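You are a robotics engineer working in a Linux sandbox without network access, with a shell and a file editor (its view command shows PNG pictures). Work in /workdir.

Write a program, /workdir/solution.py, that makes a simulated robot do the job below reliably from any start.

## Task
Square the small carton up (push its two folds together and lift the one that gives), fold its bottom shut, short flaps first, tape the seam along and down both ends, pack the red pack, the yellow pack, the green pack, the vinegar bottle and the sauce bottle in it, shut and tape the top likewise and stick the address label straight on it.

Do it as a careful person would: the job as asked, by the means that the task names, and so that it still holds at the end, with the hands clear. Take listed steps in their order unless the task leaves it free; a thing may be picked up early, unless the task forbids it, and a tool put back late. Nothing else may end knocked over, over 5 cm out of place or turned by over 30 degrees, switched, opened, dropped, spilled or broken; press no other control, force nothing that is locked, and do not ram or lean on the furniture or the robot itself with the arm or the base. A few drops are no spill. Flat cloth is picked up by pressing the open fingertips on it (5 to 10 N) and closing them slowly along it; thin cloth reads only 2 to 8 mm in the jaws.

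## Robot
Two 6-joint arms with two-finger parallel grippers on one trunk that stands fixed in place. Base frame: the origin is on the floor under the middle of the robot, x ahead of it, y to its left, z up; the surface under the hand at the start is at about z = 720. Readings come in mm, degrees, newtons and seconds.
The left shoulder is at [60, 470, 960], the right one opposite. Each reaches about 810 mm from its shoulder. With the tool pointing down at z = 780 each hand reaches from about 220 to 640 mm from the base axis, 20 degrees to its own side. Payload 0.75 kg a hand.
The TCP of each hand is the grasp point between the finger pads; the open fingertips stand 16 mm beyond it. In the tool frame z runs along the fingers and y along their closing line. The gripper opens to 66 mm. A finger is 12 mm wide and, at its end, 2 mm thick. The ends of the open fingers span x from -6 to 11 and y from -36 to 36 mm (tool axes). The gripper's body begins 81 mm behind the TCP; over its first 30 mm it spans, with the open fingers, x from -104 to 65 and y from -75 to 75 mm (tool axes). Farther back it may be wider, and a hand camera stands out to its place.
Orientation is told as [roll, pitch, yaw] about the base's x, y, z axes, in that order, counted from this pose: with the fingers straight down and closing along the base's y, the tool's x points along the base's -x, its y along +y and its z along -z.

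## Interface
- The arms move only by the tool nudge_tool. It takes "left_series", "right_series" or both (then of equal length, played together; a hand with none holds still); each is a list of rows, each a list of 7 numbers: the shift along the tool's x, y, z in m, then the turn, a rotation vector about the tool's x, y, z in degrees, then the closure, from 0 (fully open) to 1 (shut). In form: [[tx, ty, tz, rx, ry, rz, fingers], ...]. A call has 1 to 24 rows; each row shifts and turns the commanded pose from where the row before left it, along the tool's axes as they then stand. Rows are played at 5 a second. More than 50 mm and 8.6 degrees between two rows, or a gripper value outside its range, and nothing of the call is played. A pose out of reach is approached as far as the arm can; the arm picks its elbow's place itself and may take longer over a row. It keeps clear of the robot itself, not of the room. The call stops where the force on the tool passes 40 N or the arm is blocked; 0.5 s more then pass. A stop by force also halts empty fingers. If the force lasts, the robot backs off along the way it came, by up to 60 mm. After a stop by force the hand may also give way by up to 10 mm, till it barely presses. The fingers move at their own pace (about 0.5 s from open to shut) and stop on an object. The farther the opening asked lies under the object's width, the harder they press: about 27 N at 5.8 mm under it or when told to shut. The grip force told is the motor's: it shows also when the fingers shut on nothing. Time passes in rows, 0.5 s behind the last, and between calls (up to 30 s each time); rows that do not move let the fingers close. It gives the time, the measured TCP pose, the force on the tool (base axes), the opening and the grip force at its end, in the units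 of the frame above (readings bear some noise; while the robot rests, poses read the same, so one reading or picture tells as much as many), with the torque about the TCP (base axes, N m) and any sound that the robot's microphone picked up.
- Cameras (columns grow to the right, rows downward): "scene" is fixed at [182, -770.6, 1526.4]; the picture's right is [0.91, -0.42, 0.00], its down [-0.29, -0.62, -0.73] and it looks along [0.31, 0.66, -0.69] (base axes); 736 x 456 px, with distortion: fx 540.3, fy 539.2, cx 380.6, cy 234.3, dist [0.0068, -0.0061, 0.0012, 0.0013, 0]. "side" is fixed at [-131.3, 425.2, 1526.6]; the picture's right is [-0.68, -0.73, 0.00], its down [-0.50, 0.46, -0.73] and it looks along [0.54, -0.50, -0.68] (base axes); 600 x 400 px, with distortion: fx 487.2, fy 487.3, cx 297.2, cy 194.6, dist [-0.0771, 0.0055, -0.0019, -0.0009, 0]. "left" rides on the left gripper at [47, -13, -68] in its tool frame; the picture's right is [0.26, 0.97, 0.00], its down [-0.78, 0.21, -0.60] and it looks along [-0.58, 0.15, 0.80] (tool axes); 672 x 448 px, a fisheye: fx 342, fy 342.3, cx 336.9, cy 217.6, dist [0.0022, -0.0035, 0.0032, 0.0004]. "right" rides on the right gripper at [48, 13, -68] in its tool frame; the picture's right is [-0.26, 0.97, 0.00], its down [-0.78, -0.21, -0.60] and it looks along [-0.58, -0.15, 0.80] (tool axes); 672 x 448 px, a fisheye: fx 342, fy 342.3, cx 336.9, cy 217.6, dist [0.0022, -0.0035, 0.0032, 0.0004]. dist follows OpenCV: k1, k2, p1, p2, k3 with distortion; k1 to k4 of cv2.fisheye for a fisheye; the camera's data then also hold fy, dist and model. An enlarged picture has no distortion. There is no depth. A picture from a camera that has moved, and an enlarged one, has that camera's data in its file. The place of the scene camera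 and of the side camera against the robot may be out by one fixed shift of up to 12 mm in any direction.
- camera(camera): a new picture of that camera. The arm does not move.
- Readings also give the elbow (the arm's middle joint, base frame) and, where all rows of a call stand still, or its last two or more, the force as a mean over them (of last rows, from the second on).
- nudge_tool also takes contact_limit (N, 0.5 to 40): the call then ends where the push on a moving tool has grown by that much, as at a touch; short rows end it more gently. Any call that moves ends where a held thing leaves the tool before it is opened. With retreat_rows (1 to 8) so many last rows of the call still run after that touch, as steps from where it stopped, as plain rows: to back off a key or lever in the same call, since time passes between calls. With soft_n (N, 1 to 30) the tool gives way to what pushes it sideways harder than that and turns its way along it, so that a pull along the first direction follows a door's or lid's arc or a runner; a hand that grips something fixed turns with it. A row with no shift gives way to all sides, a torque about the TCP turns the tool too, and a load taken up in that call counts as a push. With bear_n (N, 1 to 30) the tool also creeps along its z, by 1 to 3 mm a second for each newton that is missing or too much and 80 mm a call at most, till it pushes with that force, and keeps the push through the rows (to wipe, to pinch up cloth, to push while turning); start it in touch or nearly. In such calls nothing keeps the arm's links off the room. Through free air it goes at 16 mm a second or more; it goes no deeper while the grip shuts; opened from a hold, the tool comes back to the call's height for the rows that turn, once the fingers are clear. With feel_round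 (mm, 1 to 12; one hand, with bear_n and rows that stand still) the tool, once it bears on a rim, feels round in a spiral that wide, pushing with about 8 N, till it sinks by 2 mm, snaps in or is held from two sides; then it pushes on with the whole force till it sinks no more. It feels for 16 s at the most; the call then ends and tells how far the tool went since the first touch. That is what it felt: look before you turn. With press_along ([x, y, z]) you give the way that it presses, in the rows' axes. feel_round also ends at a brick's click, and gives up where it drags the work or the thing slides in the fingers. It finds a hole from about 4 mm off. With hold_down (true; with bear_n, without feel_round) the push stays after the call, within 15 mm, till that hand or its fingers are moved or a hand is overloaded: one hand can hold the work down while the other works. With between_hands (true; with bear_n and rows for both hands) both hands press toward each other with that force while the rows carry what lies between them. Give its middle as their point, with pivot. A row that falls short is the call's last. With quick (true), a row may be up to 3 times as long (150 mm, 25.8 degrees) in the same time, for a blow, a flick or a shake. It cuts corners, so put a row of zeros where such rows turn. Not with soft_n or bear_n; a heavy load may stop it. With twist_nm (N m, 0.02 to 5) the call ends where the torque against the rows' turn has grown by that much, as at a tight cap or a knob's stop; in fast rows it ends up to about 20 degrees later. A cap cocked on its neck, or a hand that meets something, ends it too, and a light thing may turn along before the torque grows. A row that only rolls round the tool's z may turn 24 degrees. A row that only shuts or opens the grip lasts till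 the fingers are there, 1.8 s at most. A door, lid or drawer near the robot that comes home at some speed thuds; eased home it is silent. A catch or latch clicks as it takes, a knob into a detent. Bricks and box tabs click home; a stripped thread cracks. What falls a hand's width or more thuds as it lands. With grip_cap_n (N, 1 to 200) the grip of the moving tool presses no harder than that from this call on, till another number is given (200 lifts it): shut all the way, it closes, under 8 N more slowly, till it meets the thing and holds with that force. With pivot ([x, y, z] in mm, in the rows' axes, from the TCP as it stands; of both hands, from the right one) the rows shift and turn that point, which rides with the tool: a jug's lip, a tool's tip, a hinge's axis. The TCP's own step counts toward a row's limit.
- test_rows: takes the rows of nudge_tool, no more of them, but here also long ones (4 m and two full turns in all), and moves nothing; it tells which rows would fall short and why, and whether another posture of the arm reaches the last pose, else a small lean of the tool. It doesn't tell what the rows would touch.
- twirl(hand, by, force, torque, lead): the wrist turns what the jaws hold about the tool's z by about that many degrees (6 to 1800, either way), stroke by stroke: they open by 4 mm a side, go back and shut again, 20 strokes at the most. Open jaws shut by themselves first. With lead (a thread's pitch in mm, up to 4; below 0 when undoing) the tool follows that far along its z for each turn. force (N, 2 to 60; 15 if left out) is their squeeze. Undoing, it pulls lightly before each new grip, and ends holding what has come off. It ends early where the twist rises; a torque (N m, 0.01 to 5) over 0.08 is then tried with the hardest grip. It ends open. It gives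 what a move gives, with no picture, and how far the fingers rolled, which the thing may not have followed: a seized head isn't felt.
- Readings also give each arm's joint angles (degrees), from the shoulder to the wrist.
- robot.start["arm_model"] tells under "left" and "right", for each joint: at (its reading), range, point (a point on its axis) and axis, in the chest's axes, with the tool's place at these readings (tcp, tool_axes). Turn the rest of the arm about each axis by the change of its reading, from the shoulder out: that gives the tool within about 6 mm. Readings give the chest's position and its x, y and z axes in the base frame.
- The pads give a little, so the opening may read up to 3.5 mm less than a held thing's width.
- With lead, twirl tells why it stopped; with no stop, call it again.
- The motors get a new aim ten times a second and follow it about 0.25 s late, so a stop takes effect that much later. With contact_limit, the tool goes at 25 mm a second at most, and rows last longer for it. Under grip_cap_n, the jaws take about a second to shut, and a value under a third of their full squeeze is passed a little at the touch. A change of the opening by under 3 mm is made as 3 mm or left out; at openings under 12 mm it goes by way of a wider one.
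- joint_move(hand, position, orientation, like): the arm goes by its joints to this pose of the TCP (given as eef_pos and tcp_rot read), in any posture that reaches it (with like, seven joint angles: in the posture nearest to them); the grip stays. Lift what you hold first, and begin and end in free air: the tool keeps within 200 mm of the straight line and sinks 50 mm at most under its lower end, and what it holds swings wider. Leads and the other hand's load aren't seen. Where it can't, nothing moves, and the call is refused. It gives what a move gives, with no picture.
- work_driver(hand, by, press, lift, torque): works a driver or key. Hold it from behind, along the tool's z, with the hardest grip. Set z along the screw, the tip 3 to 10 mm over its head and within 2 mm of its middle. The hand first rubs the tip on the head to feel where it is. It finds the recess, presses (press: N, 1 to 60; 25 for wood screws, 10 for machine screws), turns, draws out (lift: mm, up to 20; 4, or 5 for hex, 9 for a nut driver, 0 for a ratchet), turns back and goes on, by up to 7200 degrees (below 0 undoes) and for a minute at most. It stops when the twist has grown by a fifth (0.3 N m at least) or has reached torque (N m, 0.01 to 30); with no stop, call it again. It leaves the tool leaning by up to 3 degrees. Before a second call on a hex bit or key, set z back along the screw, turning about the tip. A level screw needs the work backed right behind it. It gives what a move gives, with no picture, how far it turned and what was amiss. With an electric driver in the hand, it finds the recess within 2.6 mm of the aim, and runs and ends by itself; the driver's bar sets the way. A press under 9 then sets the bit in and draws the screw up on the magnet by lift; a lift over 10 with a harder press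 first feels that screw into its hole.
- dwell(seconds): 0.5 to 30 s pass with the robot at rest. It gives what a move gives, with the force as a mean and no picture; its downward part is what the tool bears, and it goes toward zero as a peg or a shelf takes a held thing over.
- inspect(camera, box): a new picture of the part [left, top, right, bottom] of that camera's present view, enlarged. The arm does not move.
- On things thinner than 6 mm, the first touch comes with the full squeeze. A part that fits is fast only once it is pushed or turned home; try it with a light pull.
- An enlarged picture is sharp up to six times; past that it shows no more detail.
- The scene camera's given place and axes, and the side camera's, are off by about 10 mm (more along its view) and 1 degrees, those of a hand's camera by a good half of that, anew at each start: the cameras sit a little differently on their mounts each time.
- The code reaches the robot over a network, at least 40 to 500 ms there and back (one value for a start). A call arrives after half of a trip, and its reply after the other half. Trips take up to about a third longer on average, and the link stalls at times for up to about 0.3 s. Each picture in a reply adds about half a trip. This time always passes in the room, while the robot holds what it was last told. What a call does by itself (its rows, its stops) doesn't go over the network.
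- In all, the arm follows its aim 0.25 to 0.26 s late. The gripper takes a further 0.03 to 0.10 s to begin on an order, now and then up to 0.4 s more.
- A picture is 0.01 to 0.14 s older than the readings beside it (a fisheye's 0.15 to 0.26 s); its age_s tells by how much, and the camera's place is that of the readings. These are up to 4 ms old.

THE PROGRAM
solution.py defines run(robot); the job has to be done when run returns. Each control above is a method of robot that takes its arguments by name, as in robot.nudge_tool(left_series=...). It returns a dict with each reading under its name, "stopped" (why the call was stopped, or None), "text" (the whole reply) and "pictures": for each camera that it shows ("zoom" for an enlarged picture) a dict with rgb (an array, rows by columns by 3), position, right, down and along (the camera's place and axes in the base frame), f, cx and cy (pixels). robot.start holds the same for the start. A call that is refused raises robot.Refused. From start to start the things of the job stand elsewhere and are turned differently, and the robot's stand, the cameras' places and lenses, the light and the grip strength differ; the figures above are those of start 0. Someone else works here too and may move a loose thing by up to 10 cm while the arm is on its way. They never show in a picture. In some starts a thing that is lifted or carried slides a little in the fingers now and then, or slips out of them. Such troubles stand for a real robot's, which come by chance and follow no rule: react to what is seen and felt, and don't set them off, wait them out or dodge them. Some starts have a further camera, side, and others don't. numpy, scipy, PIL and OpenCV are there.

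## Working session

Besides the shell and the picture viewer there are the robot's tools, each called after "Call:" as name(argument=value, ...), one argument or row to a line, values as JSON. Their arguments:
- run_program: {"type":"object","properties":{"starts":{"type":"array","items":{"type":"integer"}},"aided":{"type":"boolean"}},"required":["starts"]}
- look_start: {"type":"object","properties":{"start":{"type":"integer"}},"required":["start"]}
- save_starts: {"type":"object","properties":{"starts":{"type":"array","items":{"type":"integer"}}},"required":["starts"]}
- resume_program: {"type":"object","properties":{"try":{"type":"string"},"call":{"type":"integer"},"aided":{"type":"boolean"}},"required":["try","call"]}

Start 0 reads:
t: 0.0
left_eef_pos: [301.1, 186.0, 1107.9]
left_tcp_rot: [0.6, 0.5, -0.1]
left_force: [-0.6, 0.2, -0.4]
left_moment: [-0.02, 0.02, -0.02]
left_width: 66.0
left_gripper_force: 0.0
left_joint angles: [49.7, 3.9, 0.0, 76.0, 0.1, 100.9, 49.6]
left_elbow: [112.0, 408.9, 1254.9]
right_eef_pos: [279.1, -73.6, 1060.6]
right_tcp_rot: [-0.8, 0.3, 0.2]
right_force: [-0.3, 0.5, 0.4]
right_moment: [0.04, 0.0, 0.0]
right_width: 66.0
right_gripper_force: 0.0
right_joint angles: [61.1, 20.0, 0.0, 62.5, 0.0, 98.3, 60.9]
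right_elbow: [136.8, -330.9, 1222.1]
chest position: [0.1, -0.1, 960.0]
chest axes: [[1.0, 0.0, 0.0], [0.0, 1.0, 0.0], [0.0, 0.0, 1.0]]
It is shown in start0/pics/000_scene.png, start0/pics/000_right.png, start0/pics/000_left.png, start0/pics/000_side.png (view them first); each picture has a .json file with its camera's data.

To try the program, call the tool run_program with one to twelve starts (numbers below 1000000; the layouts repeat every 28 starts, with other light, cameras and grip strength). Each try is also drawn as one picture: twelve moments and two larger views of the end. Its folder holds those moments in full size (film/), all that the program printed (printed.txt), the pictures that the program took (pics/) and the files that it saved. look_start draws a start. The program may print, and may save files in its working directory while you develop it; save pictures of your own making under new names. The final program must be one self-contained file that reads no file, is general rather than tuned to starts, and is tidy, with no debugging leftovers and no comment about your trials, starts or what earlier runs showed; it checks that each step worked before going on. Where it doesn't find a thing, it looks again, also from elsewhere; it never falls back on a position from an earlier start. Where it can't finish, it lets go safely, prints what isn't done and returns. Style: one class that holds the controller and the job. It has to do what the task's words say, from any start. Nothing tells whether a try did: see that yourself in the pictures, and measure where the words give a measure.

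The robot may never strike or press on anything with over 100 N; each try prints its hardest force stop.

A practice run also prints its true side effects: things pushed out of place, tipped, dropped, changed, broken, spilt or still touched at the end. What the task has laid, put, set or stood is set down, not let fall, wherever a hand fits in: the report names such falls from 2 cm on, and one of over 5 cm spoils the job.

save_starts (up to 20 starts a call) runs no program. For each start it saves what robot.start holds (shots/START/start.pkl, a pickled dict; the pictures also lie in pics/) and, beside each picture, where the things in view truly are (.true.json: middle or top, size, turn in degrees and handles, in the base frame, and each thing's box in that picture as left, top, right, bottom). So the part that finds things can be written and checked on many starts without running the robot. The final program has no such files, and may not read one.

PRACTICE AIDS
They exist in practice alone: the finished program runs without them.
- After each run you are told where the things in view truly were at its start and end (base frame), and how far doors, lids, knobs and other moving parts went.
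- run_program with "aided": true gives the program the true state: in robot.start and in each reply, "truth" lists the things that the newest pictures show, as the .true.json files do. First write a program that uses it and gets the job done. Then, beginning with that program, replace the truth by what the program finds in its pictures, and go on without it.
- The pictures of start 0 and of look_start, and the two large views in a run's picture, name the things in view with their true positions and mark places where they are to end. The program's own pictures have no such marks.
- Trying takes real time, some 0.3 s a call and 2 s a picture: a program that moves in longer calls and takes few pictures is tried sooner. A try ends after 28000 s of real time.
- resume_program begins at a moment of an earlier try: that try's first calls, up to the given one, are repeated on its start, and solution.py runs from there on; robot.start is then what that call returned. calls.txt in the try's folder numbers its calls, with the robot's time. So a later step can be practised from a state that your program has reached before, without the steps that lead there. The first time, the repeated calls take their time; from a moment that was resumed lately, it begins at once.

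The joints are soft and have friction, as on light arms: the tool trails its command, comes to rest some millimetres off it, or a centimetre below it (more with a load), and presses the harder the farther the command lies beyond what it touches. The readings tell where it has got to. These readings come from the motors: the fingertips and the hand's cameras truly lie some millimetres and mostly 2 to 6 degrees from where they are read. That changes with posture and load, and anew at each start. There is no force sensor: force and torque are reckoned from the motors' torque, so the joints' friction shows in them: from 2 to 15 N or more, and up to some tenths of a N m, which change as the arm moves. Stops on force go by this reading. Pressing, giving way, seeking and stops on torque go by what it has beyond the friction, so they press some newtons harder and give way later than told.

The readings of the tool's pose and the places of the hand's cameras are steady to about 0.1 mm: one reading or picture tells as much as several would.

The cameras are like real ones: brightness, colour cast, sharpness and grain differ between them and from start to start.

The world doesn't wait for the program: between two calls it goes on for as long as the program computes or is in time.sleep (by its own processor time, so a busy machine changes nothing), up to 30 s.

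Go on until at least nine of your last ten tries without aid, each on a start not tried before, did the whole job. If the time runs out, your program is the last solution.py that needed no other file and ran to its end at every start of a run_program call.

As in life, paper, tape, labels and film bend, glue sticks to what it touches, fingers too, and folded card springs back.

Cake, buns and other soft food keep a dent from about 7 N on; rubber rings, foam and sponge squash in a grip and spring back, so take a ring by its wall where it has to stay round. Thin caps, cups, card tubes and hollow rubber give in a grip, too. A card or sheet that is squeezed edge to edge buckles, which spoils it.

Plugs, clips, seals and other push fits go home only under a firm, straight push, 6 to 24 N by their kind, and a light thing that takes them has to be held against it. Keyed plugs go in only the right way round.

```bash
cd /workdir; ls -laR . | head -50; nproc; free -g; python3 -c "import numpy, scipy, cv2, PIL; print(numpy.__version__, scipy.__version__, cv2.__version__, PIL.__version__)"; python3 --version; pip list 2>/dev/null
```

```text
.:
total 16
drwxr-xr-x  4 agent agent 4096 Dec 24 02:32 .
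drwxr-xr-x 22 root  root  4096 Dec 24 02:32 ..
drwxr-xr-x  2 agent agent 4096 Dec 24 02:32 pics
drwxr-xr-x  3 agent agent 4096 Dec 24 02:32 start0

./pics:
total 8
drwxr-xr-x 2 agent agent 4096 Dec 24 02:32 .
drwxr-xr-x 4 agent agent 4096 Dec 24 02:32 ..

./start0:
total 12
drwxr-xr-x 3 agent agent 4096 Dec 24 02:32 .
drwxr-xr-x 4 agent agent 4096 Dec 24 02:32 ..
drwxr-xr-x 2 agent agent 4096 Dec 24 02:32 pics

./start0/pics:
total 1768
drwxr-xr-x 2 agent agent   4096 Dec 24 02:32 .
drwxr-xr-x 3 agent agent   4096 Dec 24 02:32 ..
-rw-r--r-- 1 agent agent    271 Jan  1  1970 000_left.json
-rw-r--r-- 1 agent agent 471468 Jan  1  1970 000_left.png
-rw-r--r-- 1 agent agent    274 Jan  1  1970 000_right.json
-rw-r--r-- 1 agent agent 403666 Jan  1  1970 000_right.png
-rw-r--r-- 1 agent agent    275 Jan  1  1970 000_scene.json
-rw-r--r-- 1 agent agent 571245 Jan  1  1970 000_scene.png
-rw-r--r-- 1 agent agent    277 Jan  1  1970 000_side.json
-rw-r--r-- 1 agent agent 329324 Jan  1  1970 000_side.png
2
               total        used        free      shared  buff/cache   available
Mem:               3           0           3           0           0           3
Swap:              0           0           0
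2.3.5 1.16.1 4.12.0 12.3.0
Python 3.13.15
```

View /workdir/start0/pics/000_scene.png

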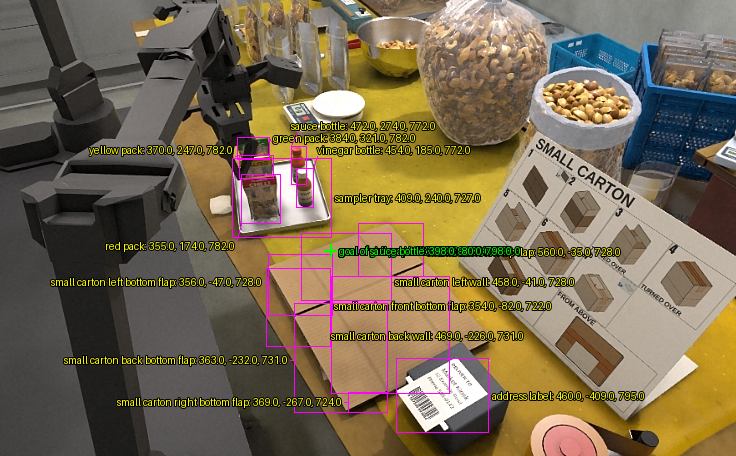

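View /workdir/start0/pics/000_side.png

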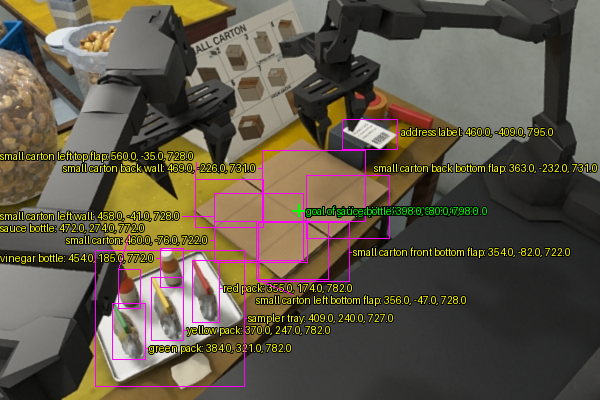

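View /workdir/start0/pics/000_left.png

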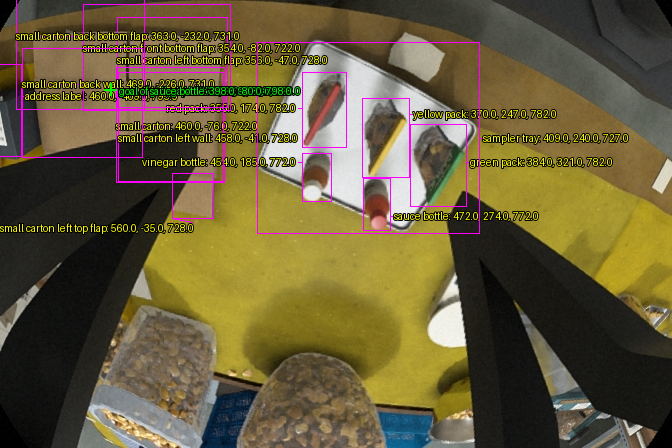

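View /workdir/start0/pics/000_right.png

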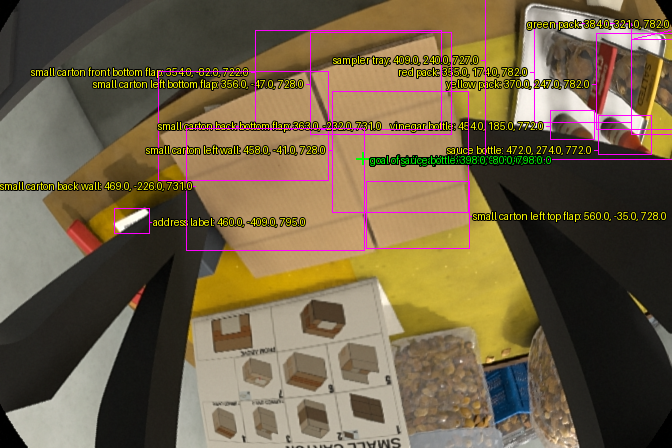

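Call:
save_starts(
  starts=[0,1,2,3,4,5,6,7,8,9,10,11,12,13],
)

```text
shots/0: start.pkl, pics/000_scene.true.json, pics/000_right.true.json, pics/000_left.true.json, pics/000_side.true.json
shots/1: start.pkl, pics/000_scene.true.json, pics/000_right.true.json, pics/000_left.true.json, pics/000_side.true.json
shots/2: start.pkl, pics/000_scene.true.json, pics/000_right.true.json, pics/000_left.true.json, pics/000_side.true.json
shots/3: start.pkl, pics/000_scene.true.json, pics/000_right.true.json, pics/000_left.true.json, pics/000_side.true.json
shots/4: start.pkl, pics/000_scene.true.json, pics/000_right.true.json, pics/000_left.true.json, pics/000_side.true.json
shots/5: start.pkl, pics/000_scene.true.json, pics/000_right.true.json, pics/000_left.true.json, pics/000_side.true.json
shots/6: start.pkl, pics/000_scene.true.json, pics/000_right.true.json, pics/000_left.true.json, pics/000_side.true.json
shots/7: start.pkl, pics/000_scene.true.json, pics/000_right.true.json, pics/000_left.true.json, pics/000_side.true.json
shots/8: start.pkl, pics/000_scene.true.json, pics/000_right.true.json, pics/000_left.true.json, pics/000_side.true.json
shots/9: start.pkl, pics/000_scene.true.json, pics/000_right.true.json, pics/000_left.true.json, pics/000_side.true.json
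shots/10: start.pkl, pics/000_scene.true.json, pics/000_right.true.json, pics/000_left.true.json, pics/000_side.true.json
shots/11: start.pkl, pics/000_scene.true.json, pics/000_right.true.json, pics/000_left.true.json, pics/000_side.true.json
shots/12: start.pkl, pics/000_scene.true.json, pics/000_right.true.json, pics/000_left.true.json, pics/000_side.true.json
shots/13: start.pkl, pics/000_scene.true.json, pics/000_right.true.json, pics/000_left.true.json, pics/000_side.true.json
```

```bash
cd /workdir; cat start0/pics/*.json; ls -R shots | head -40
```

```text
{"position": [254.4, 173.2, 1176.4], "right": [-0.2549, 0.9669, 0.0138], "down": [0.7818, 0.1977, 0.5914], "along": [0.569, 0.1615, -0.8063], "f": 342.0, "cx": 336.9, "cy": 217.6, "fy": 342.3, "dist": [0.0022, -0.0035, 0.0032, 0.0004], "model": "fisheye", "age_s": 0.215}{"position": [232.7, -60.6, 1130.3], "right": [0.2526, 0.9675, -0.0136], "down": [0.7799, -0.1953, 0.5946], "along": [0.5725, -0.1609, -0.8039], "f": 342.0, "cx": 336.9, "cy": 217.6, "fy": 342.3, "dist": [0.0022, -0.0035, 0.0032, 0.0004], "model": "fisheye", "age_s": 0.184}{"position": [182.0, -770.6, 1526.4], "right": [0.9057, -0.4239, 0.0], "down": [-0.2907, -0.6212, -0.7277], "along": [0.3085, 0.6591, -0.6859], "f": 540.3, "cx": 380.6, "cy": 234.3, "fy": 539.2, "dist": [0.0068, -0.0061, 0.0012, 0.0013, 0], "model": "radial", "age_s": 0.079}{"position": [-131.3, 425.2, 1526.6], "right": [-0.6819, -0.7315, 0.0], "down": [-0.4967, 0.4631, -0.734], "along": [0.5369, -0.5005, -0.6791], "f": 487.2, "cx": 297.2, "cy": 194.6, "fy": 487.3, "dist": [-0.0771, 0.0055, -0.0019, -0.0009, 0], "model": "radial", "age_s": 0.109}shots:
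0
1
10
11
12
13
2
3
4
5
6
7
8
9

shots/0:
pics
start.pkl

shots/0/pics:
000_left.json
000_left.png
000_left.true.json
000_right.json
000_right.png
000_right.true.json
000_scene.json
000_scene.png
000_scene.true.json
000_side.json
000_side.png
000_side.true.json

shots/1:
pics
start.pkl

shots/1/pics:
000_left.json
```

```bash
cd /workdir; python3 -c "
import json,pickle
for n in ['scene','right']:
    d=json.load(open(f'shots/0/pics/000_{n}.true.json'))
    print(type(d))
    if isinstance(d,dict):
        for k,v in d.items():
            if isinstance(v,list):
                for x in v: print(x)
            else: print(k,v)
    else:
        for x in d: print(x)
s=pickle.load(open('shots/0/start.pkl','rb'))
for k,v in s.items():
    if k!='pictures': print(k,v)
    else:
        for kk,vv in v.items(): print(kk,{a:(b if a!='rgb' else b.shape) for a,b in vv.items()})
"
```

```text
<class 'dict'>
time_s 0.0
{'name': 'small carton', 'centre': [460.0, -76.0, 722.0], 'size': [220.0, 136.0, 4.0], 'yaw': -87.0, 'tilt': 0, 'foot_top_z': [720.0, 723.0]}
{'name': 'red pack', 'centre': [355.0, 174.0, 782.0], 'size': [72.0, 35.0, 112.0], 'yaw': -14.0, 'tilt': 0, 'foot_top_z': [726.0, 838.0], 'box': [241, 174, 280, 223]}
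{'name': 'small carton inside', 'top': [398.0, -80.0, 798.0], 'size': [208.0, 138.0], 'yaw': -87.0}
{'name': 'yellow pack', 'centre': [370.0, 247.0, 782.0], 'size': [72.0, 35.0, 112.0], 'yaw': -11.0, 'tilt': 0, 'foot_top_z': [726.0, 838.0], 'box': [239, 155, 273, 178]}
{'name': 'green pack', 'centre': [384.0, 321.0, 782.0], 'size': [72.0, 35.0, 112.0], 'yaw': -8.0, 'tilt': 0, 'foot_top_z': [726.0, 838.0], 'box': [237, 137, 269, 159]}
{'name': 'vinegar bottle', 'centre': [454.0, 185.0, 772.0], 'size': [34.0, 34.0, 92.0], 'yaw': -11.0, 'tilt': 0, 'foot_top_z': [726.0, 818.0], 'box': [296, 168, 313, 207]}
{'name': 'sauce bottle', 'centre': [472.0, 274.0, 772.0], 'size': [34.0, 34.0, 92.0], 'yaw': -11.0, 'tilt': 0, 'foot_top_z': [726.0, 818.0], 'box': [291, 146, 306, 184]}
{'name': 'address label', 'centre': [460.0, -409.0, 795.0], 'size': [76.0, 114.0, 0.0], 'yaw': -84.0, 'tilt': 0, 'foot_top_z': [794.0, 796.0], 'box': [396, 358, 488, 432]}
{'name': 'small carton left bottom flap', 'centre': [356.0, -47.0, 728.0], 'handles': [[328.0, -73.0, 729.0]], 'moves': 'turns', 'axis': [0.06, -1.0, 0.03], 'pivot': [394.0, -45.0, 728.0], 'now': 0.0, 'shut_open': [90.0, 0.0], 'box': [268, 254, 332, 315]}
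{'name': 'small carton front bottom flap', 'centre': [354.0, -82.0, 722.0], 'handles': [[322.0, -48.0, 722.0]], 'moves': 'turns', 'axis': [-0.06, 1.0, 0.0], 'pivot': [392.0, -80.0, 722.0], 'now': 0.0, 'shut_open': [90.0, 0.0], 'box': [266, 268, 330, 346]}
{'name': 'small carton back bottom flap', 'centre': [363.0, -232.0, 731.0], 'handles': [[335.0, -269.0, 731.0]], 'moves': 'turns', 'axis': [0.06, -1.0, 0.0], 'pivot': [401.0, -230.0, 731.0], 'now': 0.0, 'shut_open': [90.0, 0.0], 'box': [294, 303, 387, 412]}
{'name': 'small carton left wall', 'centre': [458.0, -41.0, 728.0], 'moves': 'turns', 'axis': [-1.0, -0.06, 0.0], 'pivot': [462.0, -116.0, 729.0], 'now': 2.0, 'shut_open': [90.0, 0.0], 'box': [301, 233, 391, 300]}
{'name': 'small carton right bottom flap', 'centre': [369.0, -267.0, 724.0], 'handles': [[337.0, -244.0, 724.0]], 'moves': 'turns', 'axis': [-0.06, 1.0, -0.03], 'pivot': [407.0, -265.0, 724.0], 'now': -0.0, 'shut_open': [90.0, 0.0], 'box': [348, 392, 387, 412]}
{'name': 'sampler tray', 'centre': [409.0, 240.0, 727.0], 'size': [200.0, 250.0, 15.0], 'yaw': -11.0, 'tilt': 0, 'foot_top_z': [720.0, 735.0], 'box': [232, 158, 331, 237]}
{'name': 'small carton back wall', 'centre': [469.0, -226.0, 731.0], 'moves': 'turns', 'axis': [-1.0, -0.06, 0.0], 'pivot': [475.0, -336.0, 729.0], 'now': 178.0, 'shut_open': [90.0, 0.0], 'box': [331, 276, 449, 393]}
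{'name': 'small carton left top flap', 'centre': [560.0, -35.0, 728.0], 'handles': [[590.0, -33.0, 728.0]], 'moves': 'turns', 'axis': [-0.06, 1.0, -0.03], 'pivot': [522.0, -37.0, 728.0], 'now': 0.0, 'shut_open': [90.0, 0.0], 'box': [358, 223, 423, 276]}
<class 'dict'>
time_s 0.0
{'name': 'small carton', 'centre': [460.0, -76.0, 722.0], 'size': [220.0, 136.0, 4.0], 'yaw': -87.0, 'tilt': 0, 'foot_top_z': [720.0, 723.0]}
{'name': 'red pack', 'centre': [355.0, 174.0, 782.0], 'size': [72.0, 35.0, 112.0], 'yaw': -14.0, 'tilt': 0, 'foot_top_z': [726.0, 838.0], 'box': [534, 23, 631, 122]}
{'name': 'small carton inside', 'top': [398.0, -80.0, 798.0], 'size': [208.0, 138.0], 'yaw': -87.0}
{'name': 'yellow pack', 'centre': [370.0, 247.0, 782.0], 'size': [72.0, 35.0, 112.0], 'yaw': -11.0, 'tilt': 0, 'foot_top_z': [726.0, 838.0], 'box': [596, 33, 676, 129]}
{'name': 'green pack', 'centre': [384.0, 321.0, 782.0], 'size': [72.0, 35.0, 112.0], 'yaw': -8.0, 'tilt': 0, 'foot_top_z': [726.0, 838.0], 'box': [631, 39, 710, 134]}
{'name': 'vinegar bottle', 'centre': [454.0, 185.0, 772.0], 'size': [34.0, 34.0, 92.0], 'yaw': -11.0, 'tilt': 0, 'foot_top_z': [726.0, 818.0], 'box': [550, 110, 594, 139]}
{'name': 'sauce bottle', 'centre': [472.0, 274.0, 772.0], 'size': [34.0, 34.0, 92.0], 'yaw': -11.0, 'tilt': 0, 'foot_top_z': [726.0, 818.0], 'box': [598, 115, 651, 154]}
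{'name': 'address label', 'centre': [460.0, -409.0, 795.0], 'size': [76.0, 114.0, 0.0], 'yaw': -84.0, 'tilt': 0, 'foot_top_z': [794.0, 796.0], 'box': [114, 208, 149, 233]}
{'name': 'small carton left bottom flap', 'centre': [356.0, -47.0, 728.0], 'handles': [[328.0, -73.0, 729.0]], 'moves': 'turns', 'axis': [0.06, -1.0, 0.03], 'pivot': [394.0, -45.0, 728.0], 'now': 0.0, 'shut_open': [90.0, 0.0], 'box': [310, 32, 451, 134]}
{'name': 'small carton front bottom flap', 'centre': [354.0, -82.0, 722.0], 'handles': [[322.0, -48.0, 722.0]], 'moves': 'turns', 'axis': [-0.06, 1.0, 0.0], 'pivot': [392.0, -80.0, 722.0], 'now': 0.0, 'shut_open': [90.0, 0.0], 'box': [255, 30, 441, 129]}
{'name': 'small carton back bottom flap', 'centre': [363.0, -232.0, 731.0], 'handles': [[335.0, -269.0, 731.0]], 'moves': 'turns', 'axis': [0.06, -1.0, 0.0], 'pivot': [401.0, -230.0, 731.0], 'now': 0.0, 'shut_open': [90.0, 0.0], 'box': [158, 71, 328, 180]}
{'name': 'small carton left wall', 'centre': [458.0, -41.0, 728.0], 'moves': 'turns', 'axis': [-1.0, -0.06, 0.0], 'pivot': [462.0, -116.0, 729.0], 'now': 2.0, 'shut_open': [90.0, 0.0], 'box': [332, 91, 468, 212]}
{'name': 'small carton right bottom flap', 'centre': [369.0, -267.0, 724.0], 'handles': [[337.0, -244.0, 724.0]], 'moves': 'turns', 'axis': [-0.06, 1.0, -0.03], 'pivot': [407.0, -265.0, 724.0], 'now': -0.0, 'shut_open': [90.0, 0.0]}
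{'name': 'sampler tray', 'centre': [409.0, 240.0, 727.0], 'size': [200.0, 250.0, 15.0], 'yaw': -11.0, 'tilt': 0, 'foot_top_z': [720.0, 735.0], 'box': [485, -26, 689, 159]}
{'name': 'small carton back wall', 'centre': [469.0, -226.0, 731.0], 'moves': 'turns', 'axis': [-1.0, -0.06, 0.0], 'pivot': [475.0, -336.0, 729.0], 'now': 178.0, 'shut_open': [90.0, 0.0], 'box': [186, 128, 364, 250]}
{'name': 'small carton left top flap', 'centre': [560.0, -35.0, 728.0], 'handles': [[590.0, -33.0, 728.0]], 'moves': 'turns', 'axis': [-0.06, 1.0, -0.03], 'pivot': [522.0, -37.0, 728.0], 'now': 0.0, 'shut_open': [90.0, 0.0], 'box': [366, 181, 469, 248]}
stopped None
text t: 0.0
left_eef_pos: [301.1, 186.0, 1107.9]
left_tcp_rot: [0.6, 0.5, -0.1]
left_force: [-0.6, 0.2, -0.4]
left_moment: [-0.02, 0.02, -0.02]
left_width: 66.0
left_gripper_force: 0.0
left_joint angles: [49.7, 3.9, 0.0, 76.0, 0.1, 100.9, 49.6]
left_elbow: [112.0, 408.9, 1254.9]
right_eef_pos: [279.1, -73.6, 1060.6]
right_tcp_rot: [-0.8, 0.3, 0.2]
right_force: [-0.3, 0.5, 0.4]
right_moment: [0.04, 0.0, 0.0]
right_width: 66.0
right_gripper_force: 0.0
right_joint angles: [61.1, 20.0, 0.0, 62.5, 0.0, 98.3, 60.9]
right_elbow: [136.8, -330.9, 1222.1]
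chest position: [0.1, -0.1, 960.0]
chest axes: [[1.0, 0.0, 0.0], [0.0, 1.0, 0.0], [0.0, 0.0, 1.0]]
t 0.0
left_eef_pos [301.1, 186.0, 1107.9]
left_tcp_rot [0.6, 0.5, -0.1]
left_force [-0.6, 0.2, -0.4]
left_moment [-0.02, 0.02, -0.02]
left_width 66.0
left_gripper_force 0.0
left_joint angles [49.7, 3.9, 0.0, 76.0, 0.1, 100.9, 49.6]
left_elbow [112.0, 408.9, 1254.9]
right_eef_pos [279.1, -73.6, 1060.6]
right_tcp_rot [-0.8, 0.3, 0.2]
right_force [-0.3, 0.5, 0.4]
right_moment [0.04, 0.0, 0.0]
right_width 66.0
right_gripper_force 0.0
right_joint angles [61.1, 20.0, 0.0, 62.5, 0.0, 98.3, 60.9]
right_elbow [136.8, -330.9, 1222.1]
chest position [0.1, -0.1, 960.0]
chest axes [[1.0, 0.0, 0.0], [0.0, 1.0, 0.0], [0.0, 0.0, 1.0]]
scene {'position': array([ 182. , -770.6, 1526.4]), 'right': array([ 0.9057, -0.4239,  0.    ]), 'down': array([-0.2907, -0.6212, -0.7277]), 'along': array([ 0.3085,  0.6591, -0.6859]), 'f': 540.3, 'cx': 380.6, 'cy': 234.3, 'fy': 539.2, 'dist': array([ 0.0068, -0.0061,  0.0012,  0.0013,  0.    ]), 'model': 'radial', 'age_s': 0.079, 'rgb': (456, 736, 3)}
right {'position': array([ 232.7,  -60.6, 1130.3]), 'right': array([ 0.2526,  0.9675, -0.0136]), 'down': array([ 0.7799, -0.1953,  0.5946]), 'along': array([ 0.5725, -0.1609, -0.8039]), 'f': 342.0, 'cx': 336.9, 'cy': 217.6, 'fy': 342.3, 'dist': array([ 0.0022, -0.0035,  0.0032,  0.0004]), 'model': 'fisheye', 'age_s': 0.184, 'rgb': (448, 672, 3)}
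left {'position': array([ 254.4,  173.2, 1176.4]), 'right': array([-0.2549,  0.9669,  0.0138]), 'down': array([0.7818, 0.1977, 0.5914]), 'along': array([ 0.569 ,  0.1615, -0.8063]), 'f': 342.0, 'cx': 336.9, 'cy': 217.6, 'fy': 342.3, 'dist': array([ 0.0022, -0.0035,  0.0032,  0.0004]), 'model': 'fisheye', 'age_s': 0.215, 'rgb': (448, 672, 3)}
side {'position': array([-131.3,  425.2, 1526.6]), 'right': array([-0.6819, -0.7315,  0.    ]), 'down': array([-0.4967,  0.4631, -0.734 ]), 'along': array([ 0.5369, -0.5005, -0.6791]), 'f': 487.2, 'cx': 297.2, 'cy': 194.6, 'fy': 487.3, 'dist': array([-0.0771,  0.0055, -0.0019, -0.0009,  0.    ]), 'model': 'radial', 'age_s': 0.109, 'rgb': (400, 600, 3)}
arm_model {'left': {'at': [49.67, 3.94, 0.01, 76.02, 0.06, 100.88, 49.57], 'range': [[-175.0, 175.0], [-104.0, 70.0], [0.0, 0.0], [2.0, 178.0], [-175.0, 175.0], [-105.0, 126.0], [-175.0, 175.0]], 'point': [[60.0, 470.0, -48.0], [60.0, 470.0, 0.0], [60.0, 470.0, 0.0], [111.8, 409.0, 295.2], [239.3, 258.8, 330.1], [303.0, 183.8, 347.5], [301.9, 184.9, 242.8]], 'axis': [[0.0, 0.0, -1.0], [0.7623, 0.6472, 0.0], [0.0, 0.0, 0.0], [0.7623, 0.6472, 0.0], [-0.6373, 0.7507, -0.1743], [0.7625, 0.647, -0.0011], [0.0103, -0.0105, 0.9999]], 'slides': [False, False, False, False, False, False, False], 'tcp': [301.0, 185.9, 147.8], 'tool_axes': [[-1.0, 0.0011, 0.0096], [0.0012, 0.9999, 0.0105], [-0.0095, 0.0105, -0.9999]]}, 'right': {'at': [61.11, 20.0, 0.0, 62.54, -0.05, 98.33, 60.86], 'range': [[-175.0, 175.0], [-104.0, 70.0], [0.0, 0.0], [2.0, 178.0], [-175.0, 175.0], [-105.0, 126.0], [-175.0, 175.0]], 'point': [[60.0, -470.0, -48.1], [60.0, -470.0, 0.0], [60.0, -470.0, 0.0], [136.6, -331.2, 261.6], [232.4, -157.6, 287.5], [280.3, -70.7, 300.5], [279.6, -72.2, 195.8]], 'axis': [[0.0, 0.0, 1.0], [-0.8755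, 0.4832, 0.0], [0.0, 0.0, 0.0], [-0.8755, 0.4832, 0.0], [0.4791, 0.8681, 0.1299], [-0.8755, 0.4832, -0.0008], [-0.0067, -0.0137, -0.9999]], 'slides': [False, False, False, False, False, False, False], 'tcp': [279.1, -73.5, 100.8], 'tool_axes': [[-1.0, -0.0034, 0.0059], [-0.0035, 0.9999, -0.0137], [-0.0059, -0.0137, -0.9999]]}}
```

Call:
save_starts(
  starts=[14,15,16,17,18,19,20,21,22,23,24,25,26,27],
)

```text
shots/14: start.pkl, pics/000_scene.true.json, pics/000_right.true.json, pics/000_left.true.json, pics/000_side.true.json
shots/15: start.pkl, pics/000_scene.true.json, pics/000_right.true.json, pics/000_left.true.json, pics/000_side.true.json
shots/16: start.pkl, pics/000_scene.true.json, pics/000_right.true.json, pics/000_left.true.json, pics/000_side.true.json
shots/17: start.pkl, pics/000_scene.true.json, pics/000_right.true.json, pics/000_left.true.json, pics/000_side.true.json
shots/18: start.pkl, pics/000_scene.true.json, pics/000_right.true.json, pics/000_left.true.json, pics/000_side.true.json
shots/19: start.pkl, pics/000_scene.true.json, pics/000_right.true.json, pics/000_left.true.json, pics/000_side.true.json
shots/20: start.pkl, pics/000_scene.true.json, pics/000_right.true.json, pics/000_left.true.json, pics/000_side.true.json
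shots/21: start.pkl, pics/000_scene.true.json, pics/000_right.true.json, pics/000_left.true.json, pics/000_side.true.json
shots/22: start.pkl, pics/000_scene.true.json, pics/000_right.true.json, pics/000_left.true.json, pics/000_side.true.json
shots/23: start.pkl, pics/000_scene.true.json, pics/000_right.true.json, pics/000_left.true.json, pics/000_side.true.json
shots/24: start.pkl, pics/000_scene.true.json, pics/000_right.true.json, pics/000_left.true.json, pics/000_side.true.json
shots/25: start.pkl, pics/000_scene.true.json, pics/000_right.true.json, pics/000_left.true.json, pics/000_side.true.json
shots/26: start.pkl, pics/000_scene.true.json, pics/000_right.true.json, pics/000_left.true.json, pics/000_side.true.json
shots/27: start.pkl, pics/000_scene.true.json, pics/000_right.true.json, pics/000_left.true.json, pics/000_side.true.json
```

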